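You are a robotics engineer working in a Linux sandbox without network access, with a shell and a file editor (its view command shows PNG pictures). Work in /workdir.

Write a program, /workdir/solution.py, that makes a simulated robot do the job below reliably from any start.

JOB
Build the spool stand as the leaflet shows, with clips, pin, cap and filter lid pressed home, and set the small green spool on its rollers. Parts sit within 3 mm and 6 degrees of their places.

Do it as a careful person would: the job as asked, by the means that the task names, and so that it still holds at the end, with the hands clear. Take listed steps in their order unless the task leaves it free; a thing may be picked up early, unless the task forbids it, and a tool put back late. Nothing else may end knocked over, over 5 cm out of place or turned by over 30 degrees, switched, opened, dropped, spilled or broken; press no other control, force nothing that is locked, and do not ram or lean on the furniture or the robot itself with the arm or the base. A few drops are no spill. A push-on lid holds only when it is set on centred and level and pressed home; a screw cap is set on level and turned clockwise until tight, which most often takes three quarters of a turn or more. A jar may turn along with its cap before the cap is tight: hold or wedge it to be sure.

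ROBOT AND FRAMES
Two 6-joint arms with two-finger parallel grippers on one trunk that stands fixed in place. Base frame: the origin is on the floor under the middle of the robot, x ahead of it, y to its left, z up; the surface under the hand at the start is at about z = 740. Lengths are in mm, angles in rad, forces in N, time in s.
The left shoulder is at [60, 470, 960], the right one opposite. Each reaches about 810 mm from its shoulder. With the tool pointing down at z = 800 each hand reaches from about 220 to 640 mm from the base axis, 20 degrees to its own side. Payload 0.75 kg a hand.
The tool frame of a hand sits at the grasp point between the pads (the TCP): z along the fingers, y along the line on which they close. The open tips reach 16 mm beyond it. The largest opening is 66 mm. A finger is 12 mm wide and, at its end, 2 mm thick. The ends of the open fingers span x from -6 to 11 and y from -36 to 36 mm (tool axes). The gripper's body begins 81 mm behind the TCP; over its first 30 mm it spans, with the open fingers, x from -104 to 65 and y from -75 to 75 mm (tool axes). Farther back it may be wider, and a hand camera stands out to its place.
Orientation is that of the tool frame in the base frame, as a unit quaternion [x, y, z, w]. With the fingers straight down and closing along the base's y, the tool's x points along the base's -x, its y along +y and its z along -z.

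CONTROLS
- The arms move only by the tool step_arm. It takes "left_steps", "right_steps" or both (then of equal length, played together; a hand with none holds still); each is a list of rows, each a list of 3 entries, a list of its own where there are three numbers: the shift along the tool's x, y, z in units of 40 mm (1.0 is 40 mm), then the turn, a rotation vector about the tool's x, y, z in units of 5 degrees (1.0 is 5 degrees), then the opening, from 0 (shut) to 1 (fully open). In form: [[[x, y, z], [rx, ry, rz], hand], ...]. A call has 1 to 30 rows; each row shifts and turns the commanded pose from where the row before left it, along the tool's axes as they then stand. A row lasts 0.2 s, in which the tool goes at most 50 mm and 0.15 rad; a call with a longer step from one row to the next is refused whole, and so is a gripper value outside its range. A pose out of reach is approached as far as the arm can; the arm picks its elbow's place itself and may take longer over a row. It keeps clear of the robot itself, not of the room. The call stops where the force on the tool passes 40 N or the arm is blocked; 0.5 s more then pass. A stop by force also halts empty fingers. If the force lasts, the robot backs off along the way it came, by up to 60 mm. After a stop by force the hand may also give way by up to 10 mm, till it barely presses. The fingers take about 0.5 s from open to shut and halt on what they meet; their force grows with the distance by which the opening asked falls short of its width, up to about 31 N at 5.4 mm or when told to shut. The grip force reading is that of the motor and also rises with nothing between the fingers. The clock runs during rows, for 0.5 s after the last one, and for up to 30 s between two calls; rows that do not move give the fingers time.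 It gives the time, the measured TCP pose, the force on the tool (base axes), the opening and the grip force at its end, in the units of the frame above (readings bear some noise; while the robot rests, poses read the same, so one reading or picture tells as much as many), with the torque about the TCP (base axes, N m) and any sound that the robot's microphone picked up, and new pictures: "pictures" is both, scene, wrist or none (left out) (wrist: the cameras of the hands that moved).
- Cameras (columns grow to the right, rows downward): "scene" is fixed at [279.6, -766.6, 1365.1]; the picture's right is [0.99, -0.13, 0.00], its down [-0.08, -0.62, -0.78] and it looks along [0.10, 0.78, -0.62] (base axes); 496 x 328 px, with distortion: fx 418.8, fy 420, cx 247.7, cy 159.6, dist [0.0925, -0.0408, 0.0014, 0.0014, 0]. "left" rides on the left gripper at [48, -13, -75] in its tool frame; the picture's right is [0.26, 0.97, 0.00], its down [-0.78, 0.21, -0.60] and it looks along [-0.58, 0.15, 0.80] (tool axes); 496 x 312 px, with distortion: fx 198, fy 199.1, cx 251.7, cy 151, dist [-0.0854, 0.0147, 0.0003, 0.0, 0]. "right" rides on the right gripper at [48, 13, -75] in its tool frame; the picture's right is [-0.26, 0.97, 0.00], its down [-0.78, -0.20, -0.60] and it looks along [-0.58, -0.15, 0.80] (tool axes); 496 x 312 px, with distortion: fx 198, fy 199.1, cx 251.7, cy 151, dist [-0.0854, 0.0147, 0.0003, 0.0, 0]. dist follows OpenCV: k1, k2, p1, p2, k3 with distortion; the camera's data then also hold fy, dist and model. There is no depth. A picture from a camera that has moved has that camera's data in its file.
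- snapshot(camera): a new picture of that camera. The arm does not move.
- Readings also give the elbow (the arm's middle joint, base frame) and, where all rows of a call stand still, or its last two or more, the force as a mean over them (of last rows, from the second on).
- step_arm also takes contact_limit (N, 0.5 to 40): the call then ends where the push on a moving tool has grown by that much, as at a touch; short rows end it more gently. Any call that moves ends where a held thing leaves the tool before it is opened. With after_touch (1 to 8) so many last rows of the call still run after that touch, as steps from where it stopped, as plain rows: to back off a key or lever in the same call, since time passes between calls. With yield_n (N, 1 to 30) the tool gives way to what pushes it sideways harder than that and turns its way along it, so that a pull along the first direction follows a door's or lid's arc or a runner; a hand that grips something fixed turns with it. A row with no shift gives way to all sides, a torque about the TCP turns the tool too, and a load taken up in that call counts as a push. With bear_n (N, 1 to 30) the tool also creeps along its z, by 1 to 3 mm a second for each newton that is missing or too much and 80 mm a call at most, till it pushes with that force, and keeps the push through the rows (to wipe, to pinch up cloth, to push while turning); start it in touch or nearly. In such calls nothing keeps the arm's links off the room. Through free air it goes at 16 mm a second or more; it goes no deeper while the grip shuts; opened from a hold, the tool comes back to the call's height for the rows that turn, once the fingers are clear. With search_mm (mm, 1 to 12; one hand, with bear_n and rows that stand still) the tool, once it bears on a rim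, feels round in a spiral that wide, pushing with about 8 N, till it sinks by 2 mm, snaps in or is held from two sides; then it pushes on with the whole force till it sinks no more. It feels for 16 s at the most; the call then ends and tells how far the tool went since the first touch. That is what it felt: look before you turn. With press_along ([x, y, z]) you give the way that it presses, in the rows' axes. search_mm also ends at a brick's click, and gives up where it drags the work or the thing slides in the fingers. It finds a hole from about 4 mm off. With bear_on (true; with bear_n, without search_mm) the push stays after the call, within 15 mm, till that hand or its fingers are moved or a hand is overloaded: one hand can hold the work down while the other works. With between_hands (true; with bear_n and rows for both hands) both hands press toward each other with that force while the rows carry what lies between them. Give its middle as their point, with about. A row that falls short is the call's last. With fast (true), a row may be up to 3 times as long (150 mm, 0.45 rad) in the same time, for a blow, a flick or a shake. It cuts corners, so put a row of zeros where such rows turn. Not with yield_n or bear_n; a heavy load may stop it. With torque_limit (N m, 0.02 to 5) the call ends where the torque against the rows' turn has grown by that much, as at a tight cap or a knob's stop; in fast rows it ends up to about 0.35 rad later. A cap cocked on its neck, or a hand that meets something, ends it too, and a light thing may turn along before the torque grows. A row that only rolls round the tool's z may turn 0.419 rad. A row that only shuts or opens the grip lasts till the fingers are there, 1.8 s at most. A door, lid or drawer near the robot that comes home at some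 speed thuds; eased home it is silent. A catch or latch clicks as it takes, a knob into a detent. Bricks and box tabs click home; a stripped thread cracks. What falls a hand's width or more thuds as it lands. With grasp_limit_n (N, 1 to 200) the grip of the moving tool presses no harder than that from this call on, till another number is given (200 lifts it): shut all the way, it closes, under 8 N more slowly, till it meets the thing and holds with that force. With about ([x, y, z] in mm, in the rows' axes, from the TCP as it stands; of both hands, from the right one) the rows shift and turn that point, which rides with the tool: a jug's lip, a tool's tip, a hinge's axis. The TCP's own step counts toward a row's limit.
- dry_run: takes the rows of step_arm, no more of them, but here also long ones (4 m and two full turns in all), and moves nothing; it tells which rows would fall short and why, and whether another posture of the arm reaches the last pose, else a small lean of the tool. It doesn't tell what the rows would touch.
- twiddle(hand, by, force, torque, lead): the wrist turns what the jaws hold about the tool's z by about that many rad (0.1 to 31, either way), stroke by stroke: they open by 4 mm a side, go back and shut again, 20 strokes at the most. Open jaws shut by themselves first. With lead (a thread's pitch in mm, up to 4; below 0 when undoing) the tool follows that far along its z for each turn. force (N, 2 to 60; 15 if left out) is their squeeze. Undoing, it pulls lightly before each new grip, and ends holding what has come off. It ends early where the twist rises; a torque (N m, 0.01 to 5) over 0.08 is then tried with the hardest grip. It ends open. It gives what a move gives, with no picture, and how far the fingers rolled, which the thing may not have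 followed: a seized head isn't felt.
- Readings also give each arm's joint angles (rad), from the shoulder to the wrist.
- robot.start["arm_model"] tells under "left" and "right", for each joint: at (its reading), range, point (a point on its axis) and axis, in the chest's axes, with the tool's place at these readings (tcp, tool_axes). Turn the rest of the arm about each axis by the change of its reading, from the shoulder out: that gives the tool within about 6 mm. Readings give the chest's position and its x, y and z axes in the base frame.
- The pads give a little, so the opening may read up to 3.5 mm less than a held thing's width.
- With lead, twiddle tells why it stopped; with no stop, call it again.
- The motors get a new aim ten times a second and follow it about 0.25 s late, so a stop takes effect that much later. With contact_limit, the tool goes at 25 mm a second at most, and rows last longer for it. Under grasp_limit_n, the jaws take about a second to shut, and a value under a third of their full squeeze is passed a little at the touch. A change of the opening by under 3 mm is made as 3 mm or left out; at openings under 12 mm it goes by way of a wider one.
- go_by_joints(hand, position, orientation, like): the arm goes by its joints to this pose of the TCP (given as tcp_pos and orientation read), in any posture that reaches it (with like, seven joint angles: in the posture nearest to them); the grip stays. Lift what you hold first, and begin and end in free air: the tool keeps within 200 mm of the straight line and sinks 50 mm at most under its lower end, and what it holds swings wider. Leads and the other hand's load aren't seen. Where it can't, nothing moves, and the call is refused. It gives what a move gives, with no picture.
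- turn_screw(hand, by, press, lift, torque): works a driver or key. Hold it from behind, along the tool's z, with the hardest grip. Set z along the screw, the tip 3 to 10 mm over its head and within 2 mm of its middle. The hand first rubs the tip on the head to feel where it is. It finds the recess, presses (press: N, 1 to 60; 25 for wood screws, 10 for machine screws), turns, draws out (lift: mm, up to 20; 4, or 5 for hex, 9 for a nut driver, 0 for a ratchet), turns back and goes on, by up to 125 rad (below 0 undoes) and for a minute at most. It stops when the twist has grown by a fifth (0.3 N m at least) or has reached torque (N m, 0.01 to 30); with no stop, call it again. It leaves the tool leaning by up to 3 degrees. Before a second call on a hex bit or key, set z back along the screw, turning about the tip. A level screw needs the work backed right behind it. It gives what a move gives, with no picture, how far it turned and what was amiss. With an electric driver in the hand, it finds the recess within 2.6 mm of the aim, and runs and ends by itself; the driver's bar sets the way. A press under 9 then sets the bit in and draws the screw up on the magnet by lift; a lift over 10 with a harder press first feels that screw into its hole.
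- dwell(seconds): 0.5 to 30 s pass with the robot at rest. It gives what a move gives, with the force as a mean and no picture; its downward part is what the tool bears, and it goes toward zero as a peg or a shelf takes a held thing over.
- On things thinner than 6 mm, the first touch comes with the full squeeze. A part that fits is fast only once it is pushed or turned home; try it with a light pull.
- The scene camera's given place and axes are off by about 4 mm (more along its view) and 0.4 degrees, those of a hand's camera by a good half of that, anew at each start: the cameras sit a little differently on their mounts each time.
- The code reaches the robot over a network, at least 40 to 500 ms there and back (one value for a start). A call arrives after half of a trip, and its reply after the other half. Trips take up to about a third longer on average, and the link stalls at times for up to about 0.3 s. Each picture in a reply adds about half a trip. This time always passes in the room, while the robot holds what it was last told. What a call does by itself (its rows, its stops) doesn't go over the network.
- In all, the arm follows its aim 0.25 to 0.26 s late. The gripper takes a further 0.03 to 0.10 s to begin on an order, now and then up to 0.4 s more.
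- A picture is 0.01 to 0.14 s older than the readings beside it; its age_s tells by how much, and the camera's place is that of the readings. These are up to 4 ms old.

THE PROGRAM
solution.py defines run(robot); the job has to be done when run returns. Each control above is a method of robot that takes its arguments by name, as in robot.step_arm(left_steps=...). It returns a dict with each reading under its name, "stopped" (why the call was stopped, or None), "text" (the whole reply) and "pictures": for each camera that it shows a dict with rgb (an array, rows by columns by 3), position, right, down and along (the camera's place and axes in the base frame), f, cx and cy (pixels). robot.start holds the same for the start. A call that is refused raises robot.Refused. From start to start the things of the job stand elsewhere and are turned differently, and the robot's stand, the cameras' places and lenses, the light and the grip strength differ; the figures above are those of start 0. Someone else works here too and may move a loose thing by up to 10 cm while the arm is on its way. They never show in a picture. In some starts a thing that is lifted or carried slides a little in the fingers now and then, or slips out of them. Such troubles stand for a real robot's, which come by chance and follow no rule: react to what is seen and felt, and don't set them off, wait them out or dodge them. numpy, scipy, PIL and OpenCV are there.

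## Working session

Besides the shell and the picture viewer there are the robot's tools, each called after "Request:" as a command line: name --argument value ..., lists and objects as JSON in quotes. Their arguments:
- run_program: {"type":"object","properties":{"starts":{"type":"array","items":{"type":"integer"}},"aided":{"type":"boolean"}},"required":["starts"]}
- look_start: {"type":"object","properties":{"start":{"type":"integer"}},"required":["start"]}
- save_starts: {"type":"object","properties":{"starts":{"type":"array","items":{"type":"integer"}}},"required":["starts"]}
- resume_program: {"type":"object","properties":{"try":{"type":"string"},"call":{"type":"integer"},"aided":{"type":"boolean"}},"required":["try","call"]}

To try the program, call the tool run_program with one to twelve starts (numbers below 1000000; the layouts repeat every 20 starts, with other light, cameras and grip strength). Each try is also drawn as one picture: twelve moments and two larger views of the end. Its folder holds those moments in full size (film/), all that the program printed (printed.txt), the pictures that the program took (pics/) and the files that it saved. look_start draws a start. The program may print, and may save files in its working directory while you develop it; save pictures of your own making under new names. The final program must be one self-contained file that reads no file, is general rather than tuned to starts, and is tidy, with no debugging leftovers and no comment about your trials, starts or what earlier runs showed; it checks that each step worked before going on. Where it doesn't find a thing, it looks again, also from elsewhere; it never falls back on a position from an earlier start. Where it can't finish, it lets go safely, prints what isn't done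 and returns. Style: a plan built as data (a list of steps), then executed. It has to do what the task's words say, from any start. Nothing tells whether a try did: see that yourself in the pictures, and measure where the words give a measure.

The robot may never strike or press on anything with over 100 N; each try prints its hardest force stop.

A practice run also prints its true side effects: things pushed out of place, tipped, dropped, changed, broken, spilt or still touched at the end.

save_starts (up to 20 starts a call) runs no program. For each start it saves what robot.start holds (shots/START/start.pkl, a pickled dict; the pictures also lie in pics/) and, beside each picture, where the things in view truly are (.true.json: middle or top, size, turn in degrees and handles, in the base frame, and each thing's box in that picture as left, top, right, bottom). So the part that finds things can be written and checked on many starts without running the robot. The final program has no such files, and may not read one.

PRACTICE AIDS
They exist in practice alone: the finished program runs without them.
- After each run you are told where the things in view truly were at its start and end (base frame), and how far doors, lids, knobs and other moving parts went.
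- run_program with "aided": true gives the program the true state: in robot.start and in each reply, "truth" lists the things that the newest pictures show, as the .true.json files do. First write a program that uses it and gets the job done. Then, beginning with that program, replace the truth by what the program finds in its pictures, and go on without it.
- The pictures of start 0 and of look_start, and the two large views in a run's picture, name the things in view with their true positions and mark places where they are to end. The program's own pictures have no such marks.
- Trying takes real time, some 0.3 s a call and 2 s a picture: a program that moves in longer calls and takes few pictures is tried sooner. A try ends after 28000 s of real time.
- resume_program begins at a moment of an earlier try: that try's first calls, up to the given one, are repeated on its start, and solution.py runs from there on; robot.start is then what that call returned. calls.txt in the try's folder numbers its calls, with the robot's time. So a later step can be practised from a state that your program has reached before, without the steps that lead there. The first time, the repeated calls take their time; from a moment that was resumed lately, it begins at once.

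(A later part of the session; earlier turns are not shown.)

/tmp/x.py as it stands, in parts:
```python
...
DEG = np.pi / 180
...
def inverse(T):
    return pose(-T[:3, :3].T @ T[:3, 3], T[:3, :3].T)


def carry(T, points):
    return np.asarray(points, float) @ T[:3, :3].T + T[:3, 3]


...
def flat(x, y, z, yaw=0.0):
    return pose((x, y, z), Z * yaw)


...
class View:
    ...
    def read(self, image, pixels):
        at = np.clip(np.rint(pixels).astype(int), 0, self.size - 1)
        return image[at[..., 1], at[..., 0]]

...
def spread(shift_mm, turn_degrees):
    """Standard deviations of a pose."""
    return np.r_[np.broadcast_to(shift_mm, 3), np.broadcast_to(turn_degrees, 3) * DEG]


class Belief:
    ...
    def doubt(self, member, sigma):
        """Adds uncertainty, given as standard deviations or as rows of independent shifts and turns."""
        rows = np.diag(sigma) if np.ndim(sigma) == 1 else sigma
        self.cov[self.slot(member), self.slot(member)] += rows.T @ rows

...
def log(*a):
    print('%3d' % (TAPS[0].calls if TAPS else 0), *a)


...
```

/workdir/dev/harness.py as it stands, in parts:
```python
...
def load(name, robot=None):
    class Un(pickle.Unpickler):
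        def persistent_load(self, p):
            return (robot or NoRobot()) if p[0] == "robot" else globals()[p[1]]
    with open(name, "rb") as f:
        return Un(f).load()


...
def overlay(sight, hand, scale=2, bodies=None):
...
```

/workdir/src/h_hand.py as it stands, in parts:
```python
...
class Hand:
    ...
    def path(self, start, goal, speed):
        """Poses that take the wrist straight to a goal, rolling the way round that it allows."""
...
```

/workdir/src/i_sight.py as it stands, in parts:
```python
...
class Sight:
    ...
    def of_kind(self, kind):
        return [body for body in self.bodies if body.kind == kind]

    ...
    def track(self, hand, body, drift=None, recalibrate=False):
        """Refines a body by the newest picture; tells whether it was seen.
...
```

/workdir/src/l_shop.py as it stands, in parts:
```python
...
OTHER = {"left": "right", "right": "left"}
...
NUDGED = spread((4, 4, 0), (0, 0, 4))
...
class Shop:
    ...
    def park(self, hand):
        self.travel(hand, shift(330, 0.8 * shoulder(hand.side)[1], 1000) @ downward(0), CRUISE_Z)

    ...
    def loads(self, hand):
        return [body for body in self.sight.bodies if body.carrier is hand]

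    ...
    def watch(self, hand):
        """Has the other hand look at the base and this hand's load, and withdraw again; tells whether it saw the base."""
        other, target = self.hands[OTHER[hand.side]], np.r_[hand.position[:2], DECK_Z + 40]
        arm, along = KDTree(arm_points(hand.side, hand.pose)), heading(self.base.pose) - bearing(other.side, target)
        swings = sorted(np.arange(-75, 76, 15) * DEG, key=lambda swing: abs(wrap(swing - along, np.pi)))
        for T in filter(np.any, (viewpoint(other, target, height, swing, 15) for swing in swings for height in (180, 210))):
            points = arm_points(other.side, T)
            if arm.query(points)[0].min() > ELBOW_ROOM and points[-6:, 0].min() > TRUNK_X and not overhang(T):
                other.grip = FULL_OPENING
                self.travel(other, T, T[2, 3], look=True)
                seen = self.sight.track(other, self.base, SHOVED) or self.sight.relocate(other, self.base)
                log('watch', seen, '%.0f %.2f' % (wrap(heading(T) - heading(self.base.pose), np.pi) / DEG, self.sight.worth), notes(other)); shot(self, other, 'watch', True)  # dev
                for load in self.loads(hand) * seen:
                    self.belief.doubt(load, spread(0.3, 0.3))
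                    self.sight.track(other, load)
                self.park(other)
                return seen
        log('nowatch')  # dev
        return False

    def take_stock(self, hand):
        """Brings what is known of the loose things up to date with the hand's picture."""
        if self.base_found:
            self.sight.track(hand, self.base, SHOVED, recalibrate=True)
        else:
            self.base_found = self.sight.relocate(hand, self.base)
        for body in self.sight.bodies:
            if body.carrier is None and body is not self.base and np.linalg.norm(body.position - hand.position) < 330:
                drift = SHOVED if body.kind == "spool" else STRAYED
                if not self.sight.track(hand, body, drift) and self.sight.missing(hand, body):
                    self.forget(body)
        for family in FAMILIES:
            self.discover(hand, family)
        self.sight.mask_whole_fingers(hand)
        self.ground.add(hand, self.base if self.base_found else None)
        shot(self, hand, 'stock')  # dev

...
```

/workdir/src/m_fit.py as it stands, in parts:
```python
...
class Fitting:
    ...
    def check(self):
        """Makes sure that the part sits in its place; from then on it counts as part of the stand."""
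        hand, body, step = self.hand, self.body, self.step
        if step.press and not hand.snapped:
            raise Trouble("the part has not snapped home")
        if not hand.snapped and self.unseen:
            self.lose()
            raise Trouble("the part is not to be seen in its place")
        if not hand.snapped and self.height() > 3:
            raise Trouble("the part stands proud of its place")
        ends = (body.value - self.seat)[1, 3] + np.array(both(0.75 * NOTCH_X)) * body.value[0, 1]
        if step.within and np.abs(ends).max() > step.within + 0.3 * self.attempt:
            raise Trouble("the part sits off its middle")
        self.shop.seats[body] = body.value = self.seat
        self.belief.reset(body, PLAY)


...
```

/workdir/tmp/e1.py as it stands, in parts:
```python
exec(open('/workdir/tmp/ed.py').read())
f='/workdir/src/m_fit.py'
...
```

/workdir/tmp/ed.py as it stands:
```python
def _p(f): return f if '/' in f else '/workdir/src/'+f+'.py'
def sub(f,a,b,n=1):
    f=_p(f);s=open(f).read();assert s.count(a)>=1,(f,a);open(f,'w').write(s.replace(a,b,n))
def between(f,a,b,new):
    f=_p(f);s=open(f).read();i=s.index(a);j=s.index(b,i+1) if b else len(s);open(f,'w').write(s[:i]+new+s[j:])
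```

View /workdir/tmp/o.png

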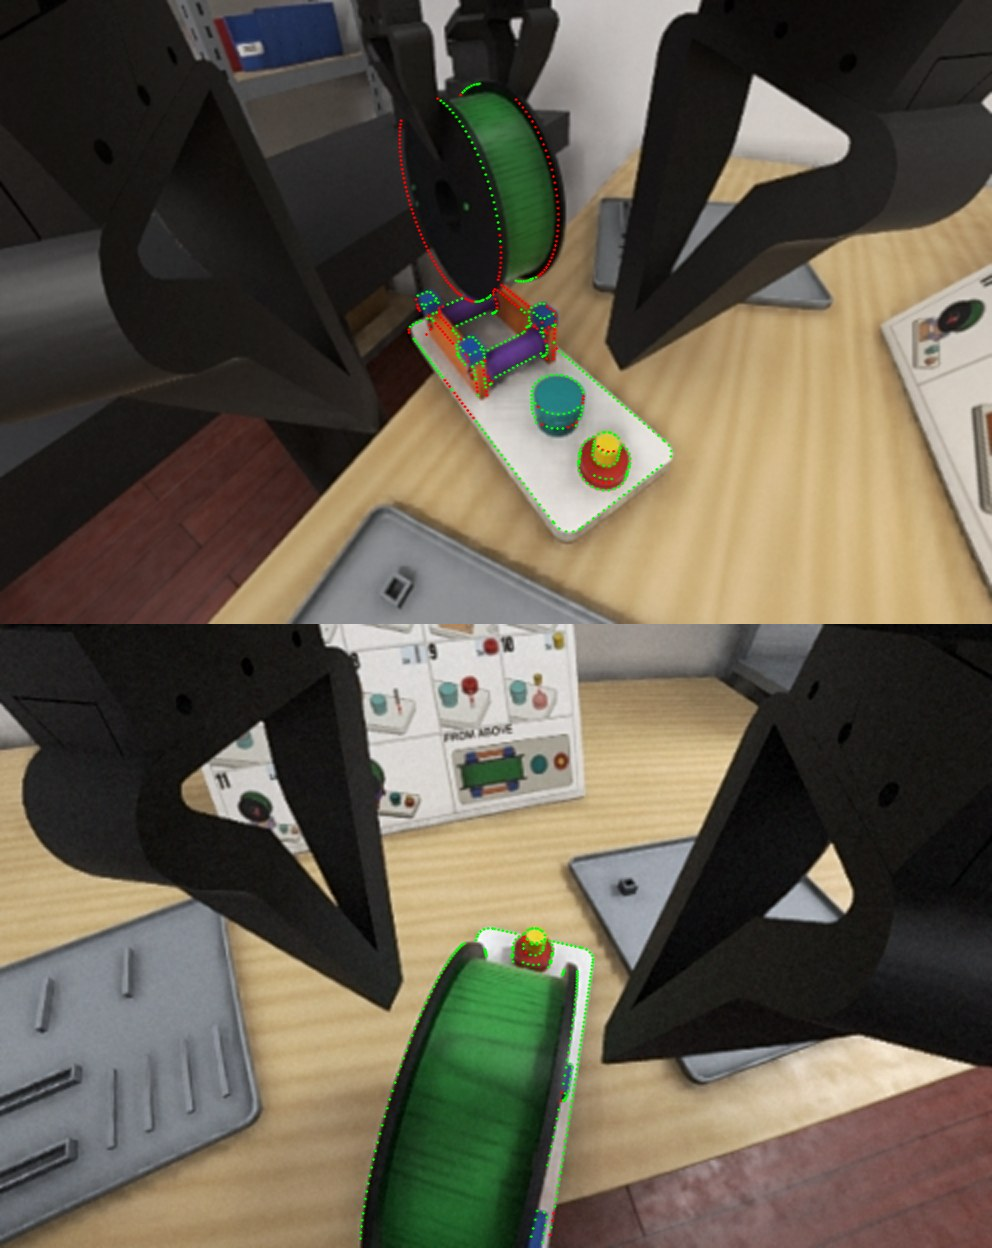

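```bash
cd /workdir && cat > tmp/watch.py <<'E'
import sys,glob,os,contextlib,io
os.environ['OMP_NUM_THREADS']=os.environ['OPENBLAS_NUM_THREADS']='1'
exec(''.join(open(f).read() for f in sorted(glob.glob('/workdir/src/[a-y]*.py'))+['/workdir/dev/harness.py','/workdir/src/z_main.py']))
cv2.setNumThreads(1)
def job(f):
    shop=load(f); other=shop.hands[OTHER[shop.working]]; hand=shop.hands[shop.working]; s=shop.sight
    call=int(os.path.basename(f)[1:5]); d=os.path.dirname(f)
    if not shop.loads(hand) or other.view is None: return None
    L=[l for l in open(d+'/printed.txt') if l.split()[:2]==[str(call),'watch']]
    if not L: return None
    r=[x[3] for x in pickle.load(open(d+'/replies.pkl','rb'))[1:] if x[0]==call][0]
    T={t['name']:t for t in r.get('truth') or []}
    if 'small green spool' not in T or 'spool stand base' not in T: return None
    b=T['spool stand base']; true=carry(inverse(flat(*b['centre'][:2],760,b['yaw']*DEG)),T['small green spool']['centre'])
    sp=shop.loads(hand)[0]
    def err(): return (inverse(shop.base.pose)@sp.pose)[:3,3]-true
    e0=err()
    with contextlib.redirect_stdout(io.StringIO()):
        exec(CODE,globals(),dict(shop=shop,other=other,hand=hand,sp=sp,s=s,seen=L[0].split()[2]=='True'))
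    cv2.imwrite('/workdir/tmp/w/%s_%d.jpg'%(d.split('/')[-1],call),overlay(s,other))
    return d.split('/')[-1],call,' '.join(L[0].split()[2:5]),e0,err(),s.worth
CODE=sys.argv[2] if len(sys.argv)>2 else 'shop.belief.doubt(sp, spread(0.3, 0.3)); s.track(other, sp)'
if __name__=='__main__':
    from multiprocessing import Pool
    os.makedirs('/workdir/tmp/w',exist_ok=True)
    fs=sorted(glob.glob(f'/workdir/runs/{sys.argv[1]}_*/v*_watch.pkl'))
    R=[r for r in Pool().map(job,fs,1) if r]
    if os.environ.get('V'):
        for r in R: print(*r[:5],'%.2f'%r[5])
    for name,Q in (('seen',[r for r in R if r[2].startswith('True')]),):
        print(len(Q),'tracked',sum(r[5]>0 for r in Q),'before',np.mean([r[3] for r in Q],0),np.std([r[3] for r in Q],0),'after',np.mean([r[4] for r in Q],0),np.std([r[4] for r in Q],0),np.abs([r[4] for r in Q]).max(0))
E
V=1 python3 tmp/watch.py '06[368]'
```

```text
063_start472 59 True -5 1.00 [ 178.1 -258.7  -20.6] [ 178.  -257.3  -20.1] 0.93
063_start472 320 True -4 1.00 [-2.9 -1.   0.7] [-1.2  0.5  0.7] 0.96
063_start473 311 True -11 0.89 [-0.5 -2.2  0.6] [0.8 0.5 1.2] 0.86
063_start474 302 True -33 0.98 [-3.  -1.   1.2] [-0.7  0.4  0.6] 0.98
063_start474 322 True 58 0.96 [-2.2  0.9 -1.3] [-1.  -0.1 -0.7] 0.91
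063_start475 330 True -5 0.99 [-2.1 -3.   0.5] [-0.5 -0.6  1. ] 0.98
063_start476 627 True -26 0.86 [-1.1 -3.7  0.6] [ 0.6 -1.5  0.6] 0.95
063_start477 296 True -2 0.98 [-1.3 -1.2  0.5] [ 0.3 -0.5  0.8] 0.98
063_start478 298 True -9 0.93 [-1.3 -1.9  1.8] [ 0.6 -0.   1.3] 0.93
063_start479 332 True -39 1.00 [-3.6 -2.8  1.6] [0.6 0.1 0.9] 0.99
063_start480 292 True -24 0.85 [-2.9 -2.7  0.9] [-0.7 -0.2  0.6] 0.96
063_start481 352 True -20 0.93 [-3.7 -1.5  0.9] [-2.   0.2  0.5] 0.95
063_start482 314 True -23 0.83 [-3.5 -3.1  0.7] [-1.5 -0.   0.4] 0.88
063_start483 317 True -22 0.82 [-3.5 -1.5  1.4] [0.3 2.  0.9] 0.98
063_start483 338 True -22 0.87 [-2.4 -0.5  0.6] [-1.2  0.3  0.5] 0.97
066_start484 322 True 6 0.90 [-4.   0.3  1.2] [-2.1  1.2  0.5] 0.75
066_start485 298 True -36 0.99 [-2.2 -3.   1.6] [ 0.2 -0.5  1.6] 0.95
066_start486 317 True -31 0.95 [-3.9 -1.5  0.1] [-1.8  0.4 -0.2] 0.92
066_start487 302 True -32 0.90 [-3.9 -1.7  1.4] [-1.3 -0.1  0.8] 0.97
066_start488 336 True -24 0.00 [-2.1  1.5  2. ] [1.1 2.9 1.1] 0.93
066_start488 359 False -24 0.00 [-0.5 -0.2  0.9] [0.4 0.5 0.5] 0.95
066_start489 316 True -22 0.93 [-3.  -1.5  0.6] [-1.5 -0.1  0.2] 0.94
066_start490 60 True -52 1.00 [ -11.7 -306.1  -19.4] [ -11.  -305.2  -18.8] 0.87
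066_start490 315 True -22 0.82 [-1.9 -1.9  0.1] [-0.6 -0.1  0.2] 0.93
066_start491 292 True -23 0.00 [-2.9  1.1  0.8] [-0.4  2.1  0.4] 0.94
066_start491 312 True -22 0.85 [-1.  -1.4 -0.2] [-0.6 -1.   0.2] 0.95
066_start492 292 True -1 1.00 [-3.2 -0.2  0.4] [-1.7  0.2  0.1] 0.93
066_start493 290 True -17 0.87 [-2.  -1.4 -0. ] [-0.9  0.3  0.3] 0.94
066_start494 285 True -38 1.00 [-3.3 -3.   1.3] [ 0.4 -0.5  0.8] 0.98
066_start495 318 True -11 0.96 [-3.3 -3.3  0.7] [-1.2  0.6  0.9] 0.88
066_start495 336 True -11 0.94 [-2.1 -2.7 -0.1] [-0.6  0.6  0.2] 0.85
068_start508 327 False -14 0.00 [-1.9 -1.9  5.4] [-0.8 -0.6  3.7] 0.93
068_start508 349 True -16 0.84 [-2.1 -1.4  0.3] [-0.1  2.4  0.4] 0.97
068_start509 314 True -25 0.85 [-2.9 -0.9  0.5] [-1.3  0.3 -0.2] 0.92
068_start510 370 False -23 0.00 [-2.2 -1.   0.8] [-0.8  0.4  0.8] 0.95
068_start511 298 True -21 0.86 [-3.3 -0.5  0.8] [-1.4  0.8  0. ] 0.94
068_start512 291 True 7 0.97 [-3.2 -0.3  0.2] [-2.3 -0.9  0. ] 0.60
068_start513 293 False -18 0.00 [-1.3 -2.3  0.8] [-0.1 -0.4  0.6] 0.93
068_start515 296 True -9 0.87 [-1.1 -2.   0.9] [0.8 0.4 0.8] 0.96
068_start516 333 True -16 0.00 [-3.9 -0.   0.2] [-1.1  3.  -0.1] 0.90
068_start516 352 True -16 0.86 [-3.5 -0.9 -0.7] [-1.7  3.5 -0.5] 0.88
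068_start516 373 True -16 0.83 [-3.4 -1.6  0.4] [-1.2  2.9  0.4] 0.90
068_start516 393 True -16 0.00 [-3.5 -1.  -0.5] [-1.8  2.2 -0.5] 0.86
068_start517 300 True -2 1.00 [-3.   0.5  0.9] [-1.2  0.7  0.7] 0.99
068_start517 323 True -3 0.99 [ 1.8 -1.1  0.4] [ 0.3 -0.5  0.1] 0.97
068_start519 319 True -34 0.93 [-3.3 -3.1  0.8] [ 0.2 -0.   0.3] 0.96
42 tracked 42 before [  1.5 -14.8  -0.4] [27.6 60.1  4.4] after [  3.3 -12.9  -0.5] [27.3 60.2  4.3] [178.  305.2  20.1]
```

```bash
cd /workdir && python3 - <<'E'
import cv2,glob,numpy as np
ims=[]
for n in ('068_start516_352','066_start488_336','068_start508_349','063_start483_317'):
    im=cv2.imread(f'tmp/w/{n}.jpg'); ims.append(cv2.resize(im[150:600,330:750],None,fx=1.5,fy=1.5,interpolation=cv2.INTER_CUBIC))
cv2.imwrite('tmp/o.png',np.vstack([np.hstack(ims[:2]),np.hstack(ims[2:])]))
E
```

```text
(no output)
```

View /workdir/tmp/o.png

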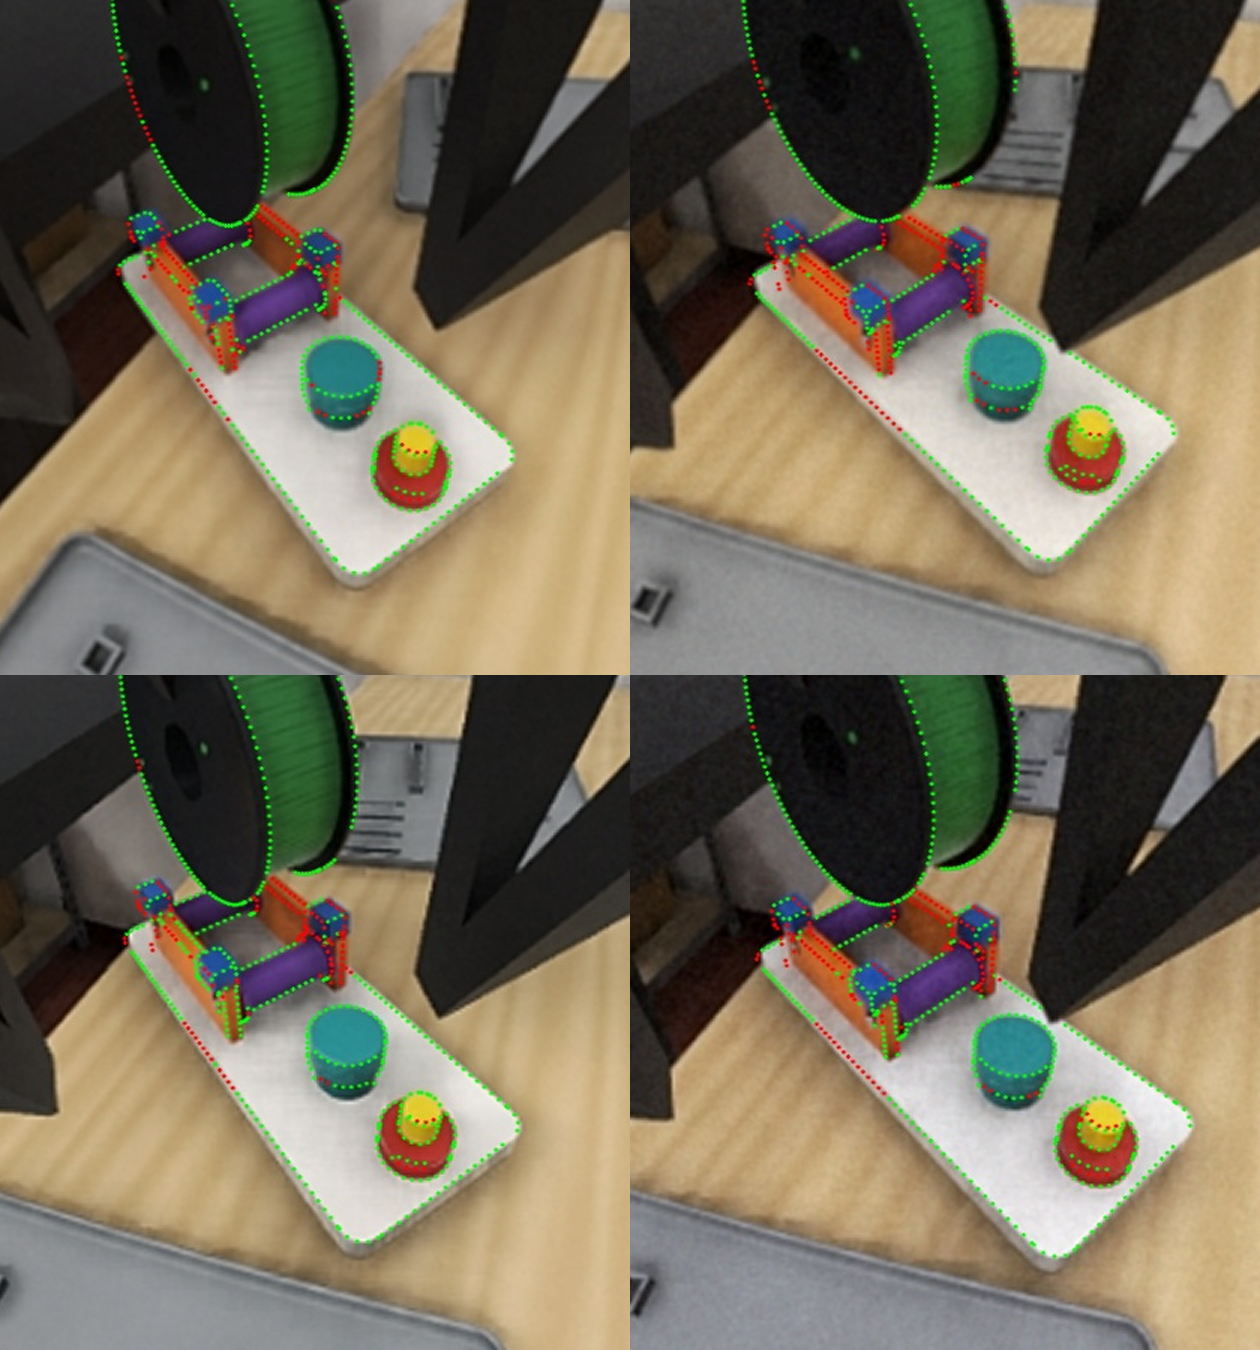

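```bash
cd /workdir && sed -i "s/if r\[2\].startswith('True')\]),):/if r[2].startswith('True') and r[1]>100]),('unseen',[r for r in R if r[2].startswith('False') and r[1]>100])):/" tmp/watch.py
T='
shop.belief.doubt(sp, spread(0.3, 0.3)); s.track(other, sp)'
python3 tmp/watch.py '06[368]' "$T"
python3 tmp/watch.py '06[368]' "
for b in shop.seats: s.track(other,b)$T"
python3 tmp/watch.py '06[368]' "shop.belief.doubt(shop.base, spread((2,2,0),(0,0,1)))
for b in shop.seats: s.track(other,b)$T"
python3 tmp/watch.py '06[368]' "shop.belief.doubt(shop.base, spread((4,4,0),(0,0,2)))
for b in list(shop.seats)[::-1]: s.track(other,b)$T"
python3 tmp/watch.py '06[368]' "shop.belief.doubt(shop.base, spread((2,2,0),(0,0,1)));shop.belief.doubt(other.slack,SLACK_SIGMA)
for b in list(shop.seats)[::-1]: s.track(other,b)$T"
```

```text
40 tracked 40 before [-2.6 -1.4  0.6] [1.1 1.3 0.7] after [-0.7  0.5  0.4] [0.9 1.2 0.5] [2.3 3.5 1.6]
4 tracked 4 before [-1.5 -1.3  2. ] [0.6 0.8 2. ] after [-0.3 -0.1  1.4] [0.5 0.5 1.3] [0.8 0.6 3.7]
40 tracked 40 before [-2.6 -1.4  0.6] [1.1 1.3 0.7] after [-0.7  0.   0.5] [0.9 0.7 0.5] [2.4 1.7 1.5]
4 tracked 3 before [-1.5 -1.3  2. ] [0.6 0.8 2. ] after [-0.7 -0.4  1.9] [0.7 1.1 2. ] [1.9 2.  5.4]
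40 tracked 40 before [-2.6 -1.4  0.6] [1.1 1.3 0.7] after [-0.8 -0.2  0.4] [0.9 0.7 0.5] [2.1 1.6 1.5]
4 tracked 4 before [-1.5 -1.3  2. ] [0.6 0.8 2. ] after [ 0.3 -0.4  1. ] [1.2 1.1 0.6] [2.4 1.9 2.1]
40 tracked 40 before [-2.6 -1.4  0.6] [1.1 1.3 0.7] after [-0.7 -0.2  0.4] [0.8 0.7 0.5] [2.1 1.7 1.5]
4 tracked 4 before [-1.5 -1.3  2. ] [0.6 0.8 2. ] after [ 0.4 -0.4  1.1] [1.3 1.2 0.7] [2.6 2.  2.2]
40 tracked 40 before [-2.6 -1.4  0.6] [1.1 1.3 0.7] after [-0.5 -0.2  0.5] [0.8 0.6 0.5] [2.  1.4 1.5]
4 tracked 4 before [-1.5 -1.3  2. ] [0.6 0.8 2. ] after [ 0.5 -0.4  1.1] [1.3 1.1 0.7] [2.8 1.9 2.2]
```

```bash
cd /workdir && cat > tmp/after.py <<'E'
import sys,glob,os,contextlib,io
os.environ['OMP_NUM_THREADS']=os.environ['OPENBLAS_NUM_THREADS']='1'
exec(''.join(open(f).read() for f in sorted(glob.glob('/workdir/src/[a-y]*.py'))+['/workdir/dev/harness.py','/workdir/src/z_main.py']))
cv2.setNumThreads(1)
def job(f):
    call=int(os.path.basename(f)[1:5]); d=os.path.dirname(f)
    r=[x[3] for x in pickle.load(open(d+'/replies.pkl','rb'))[1:] if x[0]==call][0]
    TT=r.get('truth') or []
    T={t['name']:t for t in TT}
    if 'small green spool' not in T or 'spool stand base' not in T: return None
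    b=T['spool stand base']; true=carry(inverse(flat(*b['centre'][:2],760,b['yaw']*DEG)),T['small green spool']['centre'])
    out=[]
    for code in CODES:
        shop=load(f); hand=shop.hands[shop.working]; s=shop.sight
        sp=s.of_kind('spool')[0]
        with contextlib.redirect_stdout(io.StringIO()):
            exec(code,globals(),dict(shop=shop,hand=hand,sp=sp,s=s))
        out.append((inverse(shop.base.pose)@sp.pose)[:3,3]-true)
    return out
CODES=['pass']+sys.argv[2:]
if __name__=='__main__':
    from multiprocessing import Pool
    np.set_printoptions(precision=2)
    fs=sorted(glob.glob(f'/workdir/runs/{sys.argv[1]}_*/v*_spool_left.pkl'))
    R=np.array([r for r in Pool().map(job,fs,1) if r])
    for i,c in enumerate(CODES): print(len(R),R[:,i].mean(0),R[:,i].std(0),R[:,i,1].min(),R[:,i,1].max(),repr(c))
E
python3 tmp/after.py '06[368]' "shop.belief.doubt(sp,ON_ROLLERS);s.track(hand,sp)" "shop.belief.doubt(sp,ON_ROLLERS);shop.belief.doubt(shop.base,NUDGED/2)
for b in [shop.base,*shop.seats,sp]: s.track(hand,b)" "shop.belief.doubt(sp,ON_ROLLERS);shop.belief.doubt(shop.base,NUDGED/2)
for b in [*shop.seats,sp]: s.track(hand,b)" "shop.belief.reset(sp,spread((0.3,3,0.5),(0.2,0.2,2)));sp.value=flat(CRADLE_X,sp.value[1,3],91.3,heading(sp.value));shop.belief.doubt(shop.base,NUDGED/2)
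for b in [shop.base,*shop.seats,sp]: s.track(hand,b)"  "shop.belief.reset(sp,spread((0.3,3,0.5),(0.1,0.1,1)));sp.value=flat(CRADLE_X,sp.value[1,3],91.3,heading(sp.value));shop.belief.doubt(shop.base,NUDGED/2)
for b in [shop.base,sp]: s.track(hand,b)"
```

```text
48 [-1.21 -0.57  1.37] [0.61 0.59 0.42] -1.586987677508489 0.7348747044072468 'pass'
48 [-1.38 -0.71  1.43] [0.65 0.56 0.4 ] -1.6448734422016287 0.5758806725540921 'shop.belief.doubt(sp,ON_ROLLERS);s.track(hand,sp)'
48 [-1.55 -0.59  1.34] [0.6  0.53 0.37] -1.77276612156777 0.651969133854891 'shop.belief.doubt(sp,ON_ROLLERS);shop.belief.doubt(shop.base,NUDGED/2)\nfor b in [shop.base,*shop.seats,sp]: s.track(hand,b)'
48 [-1.55 -0.47  1.32] [0.59 0.55 0.37] -1.6426007806545613 0.7856127203465917 'shop.belief.doubt(sp,ON_ROLLERS);shop.belief.doubt(shop.base,NUDGED/2)\nfor b in [*shop.seats,sp]: s.track(hand,b)'
48 [-0.44 -0.44  0.43] [0.37 0.64 0.27] -1.8309638470030905 0.87044141439398 'shop.belief.reset(sp,spread((0.3,3,0.5),(0.2,0.2,2)));sp.value=flat(CRADLE_X,sp.value[1,3],91.3,heading(sp.value));shop.belief.doubt(shop.base,NUDGED/2)\nfor b in [shop.base,*shop.seats,sp]: s.track(hand,b)'
48 [-0.28 -0.76  0.53] [0.38 0.85 0.26] -4.3877358802677975 0.9493381786092243 'shop.belief.reset(sp,spread((0.3,3,0.5),(0.1,0.1,1)));sp.value=flat(CRADLE_X,sp.value[1,3],91.3,heading(sp.value));shop.belief.doubt(shop.base,NUDGED/2)\nfor b in [shop.base,sp]: s.track(hand,b)'
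```

```bash
cd /workdir && python3 - <<'E'
exec(open('/workdir/tmp/ed.py').read())
sub('l_shop','''                for load in self.loads(hand) * seen:
                    self.belief.doubt(load, spread(0.3, 0.3))
                    self.sight.track(other, load)
                self.park(other)
''','''                if seen:
                    self.see_closely(other, self.loads(hand))
                self.park(other)
''')
sub('l_shop','''    def take_stock(self, hand):''','''    def see_closely(self, hand, loads):
        """Pins the base down by the parts on it, whose edges are crisper than its own, and then the other hand's loads."""
        self.belief.doubt(self.base, NUDGED / 2)
        for load in loads:
            self.belief.doubt(load, spread(0.3, 0.3))
        for body in [*self.seats, *loads]:
            self.sight.track(hand, body)

    def take_stock(self, hand):''')
sub('m_fit','step.within + 0.3 * self.attempt','step.within + 0.12 * self.attempt')
E
cat tmp/retries.py; for d in runs/068_*; do awk -v d=$d '/ == /{if(n>=4)print d, h, n; h=$0;n=0} / aim /{n++} END{if(n>=4)print d,h,n}' $d/printed.txt; done
```

```text
import sys,glob,re,collections
import numpy as np
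S=collections.defaultdict(list);msgs=collections.Counter()
for p in sys.argv[1].split(','):
  for d in sorted((x[:-11] for x in glob.glob(f'/workdir/runs/{p}*/printed.txt'))):
    cur=None;last=None
    for l in open(d+'printed.txt'):
        w=l.split()
        if len(w)<2: continue
        if w[1]=='==':
            cur=[w[2] if w[2]!='filter' else 'pot',0,0,[]];S[cur[0]].append(cur);last=None;continue
        if 'attempt' in l: msgs[re.sub(r', attempt \d','',l.strip())]+=1
        if cur is None: continue
        if w[1]=='load':
            if last in('try','press','ease','search'): cur[1]+=1
            v=[float(x) for x in re.findall(r'-?[\d.]+',l.split('[')[1])]
            cur[2]=max(cur[2],abs(v[4]))
        if w[1] in('try','press','ease','search','load'): last=w[1]
for k,v in S.items():
    n=np.array([c[1] for c in v]);print(k,len(v),'backoffs',np.bincount(n),'swing>8:',sum(c[2]>8 for c in v))
for m,c in msgs.most_common(): print(c,m)
runs/068_start510  90 == roller in its notches left price 5 lean 0/0 5
runs/068_start510 223 == filter pot in its hole right price 22 lean 0/0 5
```

```bash
cd /workdir && awk '$1>=90 && $1<=135' runs/068_start510/printed.txt | cut -c1-170; echo; awk '$1>=223 && $1<=262' runs/068_start510/printed.txt | cut -c1-170; cat tmp/entry.py | head -40
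```

```text
 90 left True 0.86 [-0.1 -1.2 0.1 | 1.0 0.1 -0.1] 
 90 == roller in its notches left price 5 lean 0/0
 91 hover True 0.88 [0.5 0.1 -1.4 | -0.1 -1.3 0.2]
 92 around True 0.66 [-0.5 -0.7 1.5 | -0.0 0.6 -0.3]
 95 shut 20.6 33.7 True 0.70 [-0.3 -0.8 0.3 | 0.4 0.6 -0.1]
 97 seat 1.00 [-0.7 2.4 59.6 | 0.4 0.7 -0.6]
 97 load 0.65 [-0.3 0.8 0.0 | 0.4 -0.7 0.2]
 98 seat 1.00 [-0.6 -0.4 37.0 | -0.1 -0.3 0.2]
102 aim [0.1 0.2 34.6 | 0.1 -0.2 0.0]
103 try 27.5 [0.3 -1.2 26.9 | -0.4 -0.0 0.0] [-0.4 -1.7  1.7] 
104 try 20.4 [0.4 -3.1 24.3 | -0.8 -0.6 0.5] [-1.6  2.7  7.5] 
105 seat 1.00 [-1.4 -0.7 60.9 | -0.2 0.0 0.1]
105 load 0.54 [-0.3 0.8 0.2 | 0.4 0.2 0.2]
106 seat 1.00 [-0.8 0.0 42.3 | -0.5 -0.2 0.1]
108 aim [0.5 -0.4 35.3 | 0.0 0.2 0.2]
109 try 27.5 [1.6 -1.1 26.9 | -0.1 -0.2 0.0] [1.4 0.5 1.9] 
110 try 20.5 [0.4 -3.4 23.4 | -0.4 -0.2 -0.2] [-1.   1.4  8. ] 
111 seat 1.00 [-1.4 -0.6 62.6 | -0.1 -0.0 -0.0]
111 load 0.74 [2.4 0.4 -2.6 | 0.5 4.1 0.2]
112 seat 1.00 [2.2 -1.1 37.4 | 0.2 0.1 -0.3]
113 aim [0.1 -0.4 35.1 | -0.1 0.0 0.0]
114 try 27.5 [0.9 1.3 27.3 | -0.0 -0.1 -0.3] [-2.   2.7  5. ] 
115 try 20.7 [0.9 -0.1 23.5 | -0.3 -0.1 0.2] [-2.6  3.2  8.6] 
116 seat 1.00 [0.5 1.2 62.7 | 0.0 -0.1 -0.0]
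116 load 0.90 [2.9 0.1 -4.6 | -0.1 12.2 -0.2]
117 seat 1.00 [-0.7 -1.1 63.0 | 0.1 -0.0 -0.2]
117 load 0.91 [3.0 0.1 -4.6 | -0.1 12.1 -0.2]
118 seat 1.00 [-0.4 -0.9 40.6 | -0.4 -0.4 -0.1]
119 aim [-0.5 0.4 35.6 | 0.2 0.2 0.2]
120 try 27.5 [-0.9 -2.4 29.2 | -0.4 0.1 -0.0] [-1.3  1.2  5.5] 
121 try 27.5 [-0.5 -1.9 28.4 | 0.0 -0.1 0.4] [-2.9  4.3  8.4] 
122 seat 1.00 [0.1 -1.2 63.5 | -0.0 -0.1 0.4]
122 load 0.87 [3.1 0.1 -4.7 | -0.4 10.5 -0.1]
123 seat 1.00 [-0.3 0.1 36.7 | 0.2 0.2 0.2]
124 aim [0.3 0.2 36.1 | 0.1 -0.1 0.0]
125 try 27.5 [-0.4 0.1 24.0 | -0.1 0.0 -0.1] [-0.6  0.2  2.4] 
126 try 18.5 [0.1 0.2 13.9 | 0.2 0.0 -0.1] [ 0.2 -1.4  2.8] 
127 try 10.5 [0.4 -0.1 6.6 | 0.1 -0.1 -0.1] [ 0.3 -1.4  3.1] 
128 try 2.5 [0.4 0.2 -0.6 | 0.1 -0.2 -0.0] [ 1.2 -2.2  4.4] 
131 left True 0.94 [0.3 -0.2 -1.0 | 0.4 0.0 -0.3] 
131 == clip over an axle right price 34 lean 5/5
133 found clip [ 321.9 -241.4  744. ] 1.00 0.93
133 hover True 1.00 [1.5 -0.0 0.2 | -0.0 -0.0 -1.0]
134 around True 0.90 [1.8 -1.2 0.9 | 0.4 -0.1 0.2]

223 left True 0.93 [-0.1 -1.1 0.6 | -0.4 0.4 -0.3] snapped
223 == filter pot in its hole right price 22 lean 0/0
224 hover True 0.98 [-3.8 -0.9 1.0 | 0.3 0.3 0.1]
225 around True 0.94 [1.6 0.4 1.4 | 0.2 -0.8 -0.4]
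227 shut 28.2 33.1 True 0.84 [-0.4 -0.1 -0.4 | -0.2 -0.0 0.1]
229 seat 1.00 [0.8 0.2 49.1 | 0.0 0.0 -0.1]
229 load 0.85 [-0.2 0.1 0.8 | -0.1 -1.0 2.5]
230 seat 1.00 [-1.0 0.7 18.9 | 0.0 0.1 0.4]
233 aim [0.7 0.7 20.0 | 0.2 -0.1 -0.2]
234 try 10.5 [1.0 0.6 13.3 | 0.1 -0.2 -0.2] [2.5 3.2 7.2] 
235 seat 1.00 [-1.5 -1.6 37.2 | -0.3 0.3 0.1]
235 load 0.81 [-0.4 0.1 1.2 | -0.1 -1.1 -0.6]
236 seat 1.00 [1.2 1.2 23.9 | 0.1 -0.2 -0.2]
237 aim [-0.1 -0.5 17.9 | -0.0 -0.0 -0.2]
238 try 10.5 [-0.7 -0.0 8.3 | -0.0 0.1 0.1] [-11.9 -13.6   2.3] 
239 try 2.5 [0.4 1.0 4.3 | 0.2 -0.2 -0.0] [-12.1 -12.4   6.8] 
240 try 2.5 [0.4 0.9 4.3 | 0.2 -0.2 -0.0] [-7.4 -6.4  9.3] 
241 seat 1.00 [-0.8 -0.1 44.0 | -0.2 0.3 0.3]
241 load 0.85 [-0.5 0.1 1.2 | -0.1 -1.1 -0.6]
242 seat 0.99 [-0.8 -0.7 23.8 | 0.3 -0.2 0.1]
246 aim [-0.4 -0.5 18.1 | -0.0 0.2 0.2]
247 try 10.5 [-0.5 -1.0 13.6 | 0.1 0.0 0.3] [-1.6 -3.5  7.5] 
248 seat 1.00 [-1.8 -1.5 43.5 | -0.3 0.1 -0.1]
248 load 0.85 [-0.5 0.1 1.3 | -0.1 -1.1 -0.6]
249 seat 1.00 [0.7 -0.1 22.3 | -0.2 0.1 -0.1]
250 aim [0.6 -0.3 20.2 | -0.1 0.0 -0.0]
251 try 10.5 [2.8 3.0 14.2 | 0.6 -0.6 0.0] [-7.7 -9.7  6.4] 
252 seat 1.00 [1.3 1.7 43.7 | 0.0 0.0 0.0]
252 load 0.86 [-0.5 0.1 1.3 | -0.1 -1.2 -0.7]
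253 seat 1.00 [1.4 2.0 25.0 | 0.5 -0.3 0.0]
257 aim [-1.4 -0.9 19.2 | 0.0 0.2 -0.2]
258 try 10.5 [0.3 -0.2 9.9 | 0.1 -0.2 -0.0] [-11.5 -12.6   2.2] 
259 try 2.5 [0.4 0.2 0.2 | -0.2 -0.0 0.1] [-13.2 -14.5   2.8] 
262 left True 0.93 [-0.0 0.0 1.9 | 1.2 0.1 -0.0] 
262 == wad in the pot right price 67 lean 5/5
import sys,glob,re,collections
import numpy as np
S=collections.defaultdict(list)
def vec(l): return np.array([float(x) for x in re.findall(r'-?[\d.]+',l.split('[')[1])])
for p in sys.argv[1].split(','):
  for f in sorted(glob.glob(f'/workdir/runs/{p}*/printed.txt')):
    if '466' in f or '460' in f: continue
    cur=None;last=None;e=None
    for l in open(f):
        w=l.split()
        if len(w)<2: continue
        if w[1]=='==': cur=w[2] if w[2]!='filter' else 'pot';last=None;e=None;continue
        if w[1]=='seat': seat=vec(l)
        if w[1]=='try' and last=='seat':
            e=[f.split('/')[-2][-3:],w[0],seat[:3],vec(l)[:3],True,None];S[cur].append(e)
        if w[1] in('try','press','search') and e: e[5]=vec(l)[:3]
        if w[1]=='seat' and last in('try','press','ease','search') and e: e[4]=False;e=None
        if w[1] in('try','press','ease','search','seat'): last=w[1]
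for k,v in S.items():
    for ok in(True,False):
        a=np.array([[np.hypot(*e[2][:2]),np.hypot(*e[3][:2])] for e in v if e[4]==ok])
        if len(a): print(k,ok,len(a),'before',a[:,0].mean().round(1),'at first try',a[:,1].mean().round(1))
    if len(sys.argv)>2 and k in sys.argv[2]:
        for e in v:
            if not e[4]: print('   ',*e)
```

```bash
cd /workdir && cat tmp/slips.py | head -30; ls runs | sed 's/_start.*//' | uniq -c | tr '\n' ' '; echo; grep -H "attempt\|Giving" runs/0[3-6]*/printed.txt | grep -v "not as it was\|off its middle" | sed 's/runs.//; s/.printed.txt//' | cut -c1-150 | tail -70
```

```text
import pickle,numpy as np,glob,re,sys
NAME={'clip':'clip','pot':'filter pot','lid':'lid','pin':'pulley pin','pulley':'guide pulley','cap':'cap','wad':'wad','cheek':'cheek'}
st={}
for d in sorted(d for p in sys.argv[1].split(',') for d in glob.glob(f'runs/{p}*/')):
    R={c:r for c,_,_,r in pickle.load(open(d+'replies.pkl','rb'))[1:]}
    kind=None;prev=0;pend=None
    def tilt(c):
        T=[t for t in R[c].get('truth') or [] if NAME[kind] in t['name']]
        return max(T,key=lambda t:t['centre'][2])['tilt'] if T else -1
    for l in open(d+'printed.txt'):
        w=l.split()
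        if len(w)<3: continue
        if w[1]=='==': kind=w[3] if w[2]=='filter' else w[2];prev=0;pend=None;n=0
        if kind not in NAME: continue
        if w[1]=='load':
            v=[float(x) for x in re.findall(r'-?[\d.]+',l.split('[')[1])];n+=1
            pend=(int(w[0]),w[2],v,tilt(int(w[0])),prev,n);prev=v[4]
        elif w[1]=='seat' and pend and int(w[0])>pend[0]:
            t=tilt(int(w[0]))
            if kind!='cheek' and pend[5]==1: st.setdefault(kind,[]).append((float(pend[1]),t))
            if (abs(pend[2][4]-pend[4])>3.5 or (t>3 and pend[5]==1 and kind!='cheek')) and not('466' in d and pend[0]>170): print(d[5:-1],pend[0],kind,'agree',pend[1],'est',pend[2],'true tilt then',pend[3],'next',t)
            pend=None
for k,v in st.items(): v=np.array(v);print(k,len(v),'agree %.2f min %.2f'%(v[:,0].mean(),v[:,0].min()),'tilt',np.bincount(v[:,1].clip(0).astype(int)))
      1 002       1 003       1 004       1 005       2 006       1 007       3 008       1 009       1 010       1 011       1 012       1 013       1 014       1 015       1 016       1 017       1 018       1 019       1 020       2 021       6 022      12 023       2 024       1 025       6 026       2 027       6 028       6 029       6 030       4 031      10 032       3 033       2 034      12 035      12 036       6 037      12 038       4 039       4 040       4 041       6 042       3 043       4 044      12 045      12 046      12 047      12 049       4 057       4 058      12 059       4 060       3 061       3 062      12 063       4 064       5 065      12 066      12 067      12 068       4 tmp 
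058_start405:clip over an axle, attempt 1: the part is not in the fingers
058_start405:clip over an axle, attempt 3: the fingers do not get round the part
058_start405:clip over an axle, attempt 4: the fingers do not get round the part
058_start405:clip over an axle, attempt 5: the fingers do not get round the part
058_start405:clip over an axle, attempt 6: the fingers do not get round the part
058_start405:clip over an axle, attempt 7: the part is not in the fingers
058_start405:clip over an axle, attempt 8: the part is not in the fingers
058_start405:Giving up: the part is not in the fingers. Not done: clip over an axle.
059_start460:wad in the pot, attempt 1: the part stands proud of its place
059_start460:wad in the pot, attempt 2: the part is not in the fingers
059_start460:wad in the pot, attempt 3: the part is nowhere to be seen
059_start460:Giving up: the part is nowhere to be seen. Not done: wad in the pot, lid on the pot, pin in its hole, pulley on the pin, cap on the pin, 
059_start461:cheek in its slot, attempt 1: the part stands proud of its place
059_start466:clip over an axle, attempt 1: the part does not go home
059_start466:clip over an axle, attempt 2: the part does not go home
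059_start466:clip over an axle, attempt 3: the part does not go home
059_start466:clip over an axle, attempt 4: the part does not go home
059_start466:clip over an axle, attempt 5: the part does not go home
059_start466:clip over an axle, attempt 6: the part does not go home
059_start466:clip over an axle, attempt 7: the part does not go home
059_start466:clip over an axle, attempt 8: the part does not go home
059_start466:Giving up: the part does not go home. Not done: clip over an axle, filter pot in its hole, wad in the pot, lid on the pot, pin in its hol
059_start469:roller in its notches, attempt 1: the part stands proud of its place
059_start471:roller in its notches, attempt 1: the part is not in the fingers
060_start461:clip over an axle, attempt 1: the part does not go home
060_start461:clip over an axle, attempt 2: the part does not go home
060_start461:clip over an axle, attempt 3: the part does not go home
060_start461:clip over an axle, attempt 4: the part does not go home
060_start461:clip over an axle, attempt 5: the part does not go home
060_start461:clip over an axle, attempt 6: the part does not go home
060_start461:clip over an axle, attempt 7: the part does not go home
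060_start461:clip over an axle, attempt 8: the part does not go home
060_start461:Giving up: the part does not go home. Not done: clip over an axle, clip over an axle.
060_start463:roller in its notches, attempt 1: the part stands proud of its place
060_start465:clip over an axle, attempt 1: the part does not go home
060_start465:clip over an axle, attempt 2: the part does not go home
060_start465:clip over an axle, attempt 3: the part does not go home
060_start465:clip over an axle, attempt 4: the part does not go home
060_start465:clip over an axle, attempt 5: the part does not go home
060_start465:clip over an axle, attempt 6: the part does not go home
060_start465:clip over an axle, attempt 7: the part does not go home
060_start465:clip over an axle, attempt 8: the part does not go home
060_start465:Giving up: the part does not go home. Not done: clip over an axle, clip over an axle, clip over an axle.
060_start466:clip over an axle, attempt 1: the part does not go home
060_start466:clip over an axle, attempt 2: the part does not go home
060_start466:clip over an axle, attempt 3: the part does not go home
060_start466:clip over an axle, attempt 4: the part does not go home
060_start466:clip over an axle, attempt 5: the part does not go home
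060_start466:clip over an axle, attempt 6: the part does not go home
060_start466:clip over an axle, attempt 7: the part does not go home
060_start466:clip over an axle, attempt 8: the part does not go home
060_start466:Giving up: the part does not go home. Not done: clip over an axle, clip over an axle, clip over an axle, clip over an axle.
061_start461:Giving up: pulled out. Not done: cheek in its slot, roller in its notches, roller in its notches, clip over an axle, clip over an axle, c
061_start465:Giving up: pulled out. Not done: cheek in its slot, cheek in its slot, roller in its notches, roller in its notches, clip over an axle, c
061_start466:Giving up: pulled out. Not done: cheek in its slot, roller in its notches, roller in its notches, clip over an axle, clip over an axle, c
062_start465:roller in its notches, attempt 1: the part has shifted in the fingers
062_start465:roller in its notches, attempt 3: the part is nowhere to be seen
062_start465:Giving up: the part is nowhere to be seen. Not done: roller in its notches, clip over an axle, clip over an axle, clip over an axle, clip
063_start475:wad in the pot, attempt 1: the part has shifted in the fingers
063_start476:cheek in its slot, attempt 1: the part does not go home
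064_start461:cheek in its slot, attempt 1: the part stands proud of its place
064_start478:cheek in its slot, attempt 1: the part stands proud of its place
065_start461:cheek in its slot, attempt 1: the part stands proud of its place
065_start476:cheek in its slot, attempt 1: the part stands proud of its place
065_start476:cheek in its slot, attempt 1: the part stands proud of its place
065_start477:cheek in its slot, attempt 1: the part stands proud of its place
065_start478:cheek in its slot, attempt 1: the part stands proud of its place
065_start483:cheek in its slot, attempt 1: the part stands proud of its place
066_start489:lid on the pot, attempt 1: the part is no longer there
067_start499:pin in its hole, attempt 1: the part has shifted in the fingers
```

```bash
cd /workdir && grep -H "attempt\|Giving" runs/02[3-9]*/printed.txt runs/03*/printed.txt runs/04*/printed.txt | grep -v "not as it was\|off its middle" | sed 's/runs.//; s/.printed.txt//' | cut -c1-110 | grep -v "attempt [3-8]" | tail -90; grep -l "left the tool" runs/*/calls.txt runs/*/printed.txt 2>/dev/null | head; python3 - <<'E'
import glob,pickle
for d in sorted(glob.glob('/workdir/runs/0[56]*_start*/log.pkl')):
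    for e in pickle.load(open(d,'rb')):
        if 'left the tool' in e['notes'] or 'thud' in e['notes']: print(d[14:-8],e['call'],e['notes'][:150])
E
```

```text
026_start20:pin in its hole, attempt 1: the part does not go home
026_start20:pin in its hole, attempt 2: the part is not in the fingers
026_start20:Giving up: the part is not in the fingers. Not done: pin in its hole, pulley on the pin, cap on th
026_start23:pin in its hole, attempt 1: the part does not go home
026_start23:pin in its hole, attempt 2: the part is not in the fingers
026_start23:Giving up: the part is not in the fingers. Not done: pin in its hole, pulley on the pin, cap on th
026_start24:pin in its hole, attempt 1: the part does not go home
026_start24:Giving up: the part is not in the fingers. Not done: pin in its hole, pulley on the pin, cap on th
026_start27:roller in its notches, attempt 1: the part does not go home
026_start27:pin in its hole, attempt 1: the part does not go home
026_start27:pin in its hole, attempt 2: the part is not in the fingers
026_start27:Giving up: the part is not in the fingers. Not done: pin in its hole, pulley on the pin, cap on th
028_start22:wad in the pot, attempt 1: the place cannot be reached with the part held like this
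028_start22:wad in the pot, attempt 2: the place cannot be reached with the part held like this
028_start22:Giving up: the place cannot be reached with the part held like this. Not done: wad in the pot, lid
028_start25:wad in the pot, attempt 1: the place cannot be reached with the part held like this
028_start25:wad in the pot, attempt 2: the place cannot be reached with the part held like this
028_start25:Giving up: the place cannot be reached with the part held like this. Not done: wad in the pot, lid
028_start28:wad in the pot, attempt 1: the place cannot be reached with the part held like this
028_start28:wad in the pot, attempt 2: the place cannot be reached with the part held like this
028_start28:Giving up: the place cannot be reached with the part held like this. Not done: wad in the pot, lid
028_start29:wad in the pot, attempt 1: the place cannot be reached with the part held like this
028_start29:wad in the pot, attempt 2: the place cannot be reached with the part held like this
028_start29:Giving up: the place cannot be reached with the part held like this. Not done: wad in the pot, lid
028_start30:wad in the pot, attempt 1: the place cannot be reached with the part held like this
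028_start30:wad in the pot, attempt 2: the place cannot be reached with the part held like this
028_start30:Giving up: the place cannot be reached with the part held like this. Not done: wad in the pot, lid
028_start31:wad in the pot, attempt 1: the place cannot be reached with the part held like this
028_start31:wad in the pot, attempt 2: the place cannot be reached with the part held like this
028_start31:Giving up: the place cannot be reached with the part held like this. Not done: wad in the pot, lid
029_start29:lid on the pot, attempt 1: the part does not go home
029_start29:pin in its hole, attempt 2: the part does not go home
029_start29:Giving up: the part is not in the fingers. Not done: pin in its hole, pulley on the pin, cap on th
030_start33:pin in its hole, attempt 1: the part has not snapped home
030_start33:Giving up: the part is not in the fingers. Not done: pin in its hole, pulley on the pin, cap on th
032_start37:clip over an axle, attempt 1: the part is not in the fingers
032_start39:spool on the rollers, attempt 2: the part is nowhere to be seen
032_start39:Giving up: the part is nowhere to be seen. Not done: spool on the rollers.
032_start40:clip over an axle, attempt 1: no hand reaches both the part and its place
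032_start40:Giving up: no hand reaches both the part and its place. Not done: clip over an axle, filter pot in
032_start43:pulley on the pin, attempt 1: the part has shifted in the fingers
032_start44:roller in its notches, attempt 1: the part is not in the fingers
032_start47:pin in its hole, attempt 1: the part does not stand upright in its seat
032_start47:Giving up: the part is not in the fingers. Not done: pin in its hole, pulley on the pin, cap on th
033_start40:cheek in its slot, attempt 1: the part stands proud of its place
035_start65:pulley on the pin, attempt 1: the part has shifted in the fingers
035_start67:lid on the pot, attempt 1: the part is nowhere to be seen
035_start67:Giving up: the part is nowhere to be seen. Not done: lid on the pot, pin in its hole, pulley on th
035_start68:spool on the rollers, attempt 2: the part does not go home
035_start68:Giving up: the part is nowhere to be seen. Not done: spool on the rollers.
047_start438:clip over an axle, attempt 1: the place cannot be reached with the part held like this
047_start442:roller in its notches, attempt 1: the part is not in the fingers
047_start445:spool on the rollers, attempt 1: the part is not in the fingers
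049_start448:spool on the rollers, attempt 1: the part is not to be seen in its place
049_start448:spool on the rollers, attempt 2: the part is not to be seen in its place
049_start448:Giving up: no hand reaches both the part and its place. Not done: spool on the rollers.
049_start450:roller in its notches, attempt 1: the part is not in the fingers
049_start452:cheek in its slot, attempt 1: the part stands proud of its place
049_start454:roller in its notches, attempt 1: the part is not in the fingers
049_start454:clip over an axle, attempt 1: the part does not go home
049_start454:clip over an axle, attempt 2: the part is not in the fingers
049_start454:Giving up: the part is not in the fingers. Not done: clip over an axle, clip over an axle, filter
049_start455:roller in its notches, attempt 1: the part stands proud of its place
049_start459:cheek in its slot, attempt 1: the part stands proud of its place
049_start459:roller in its notches, attempt 1: the part is not in the fingers
049_start459:wad in the pot, attempt 1: the part stands proud of its place
049_start459:wad in the pot, attempt 2: the part is not in the fingers
049_start459:Giving up: the part is nowhere to be seen. Not done: wad in the pot, lid on the pot, pin in its h
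058_start401 122 heard: thud
059_start471 77 stopped in row 3 (left hand): the held thing left the tool; the commanded pose is now the measured one
062_start465 103 heard: thud
```

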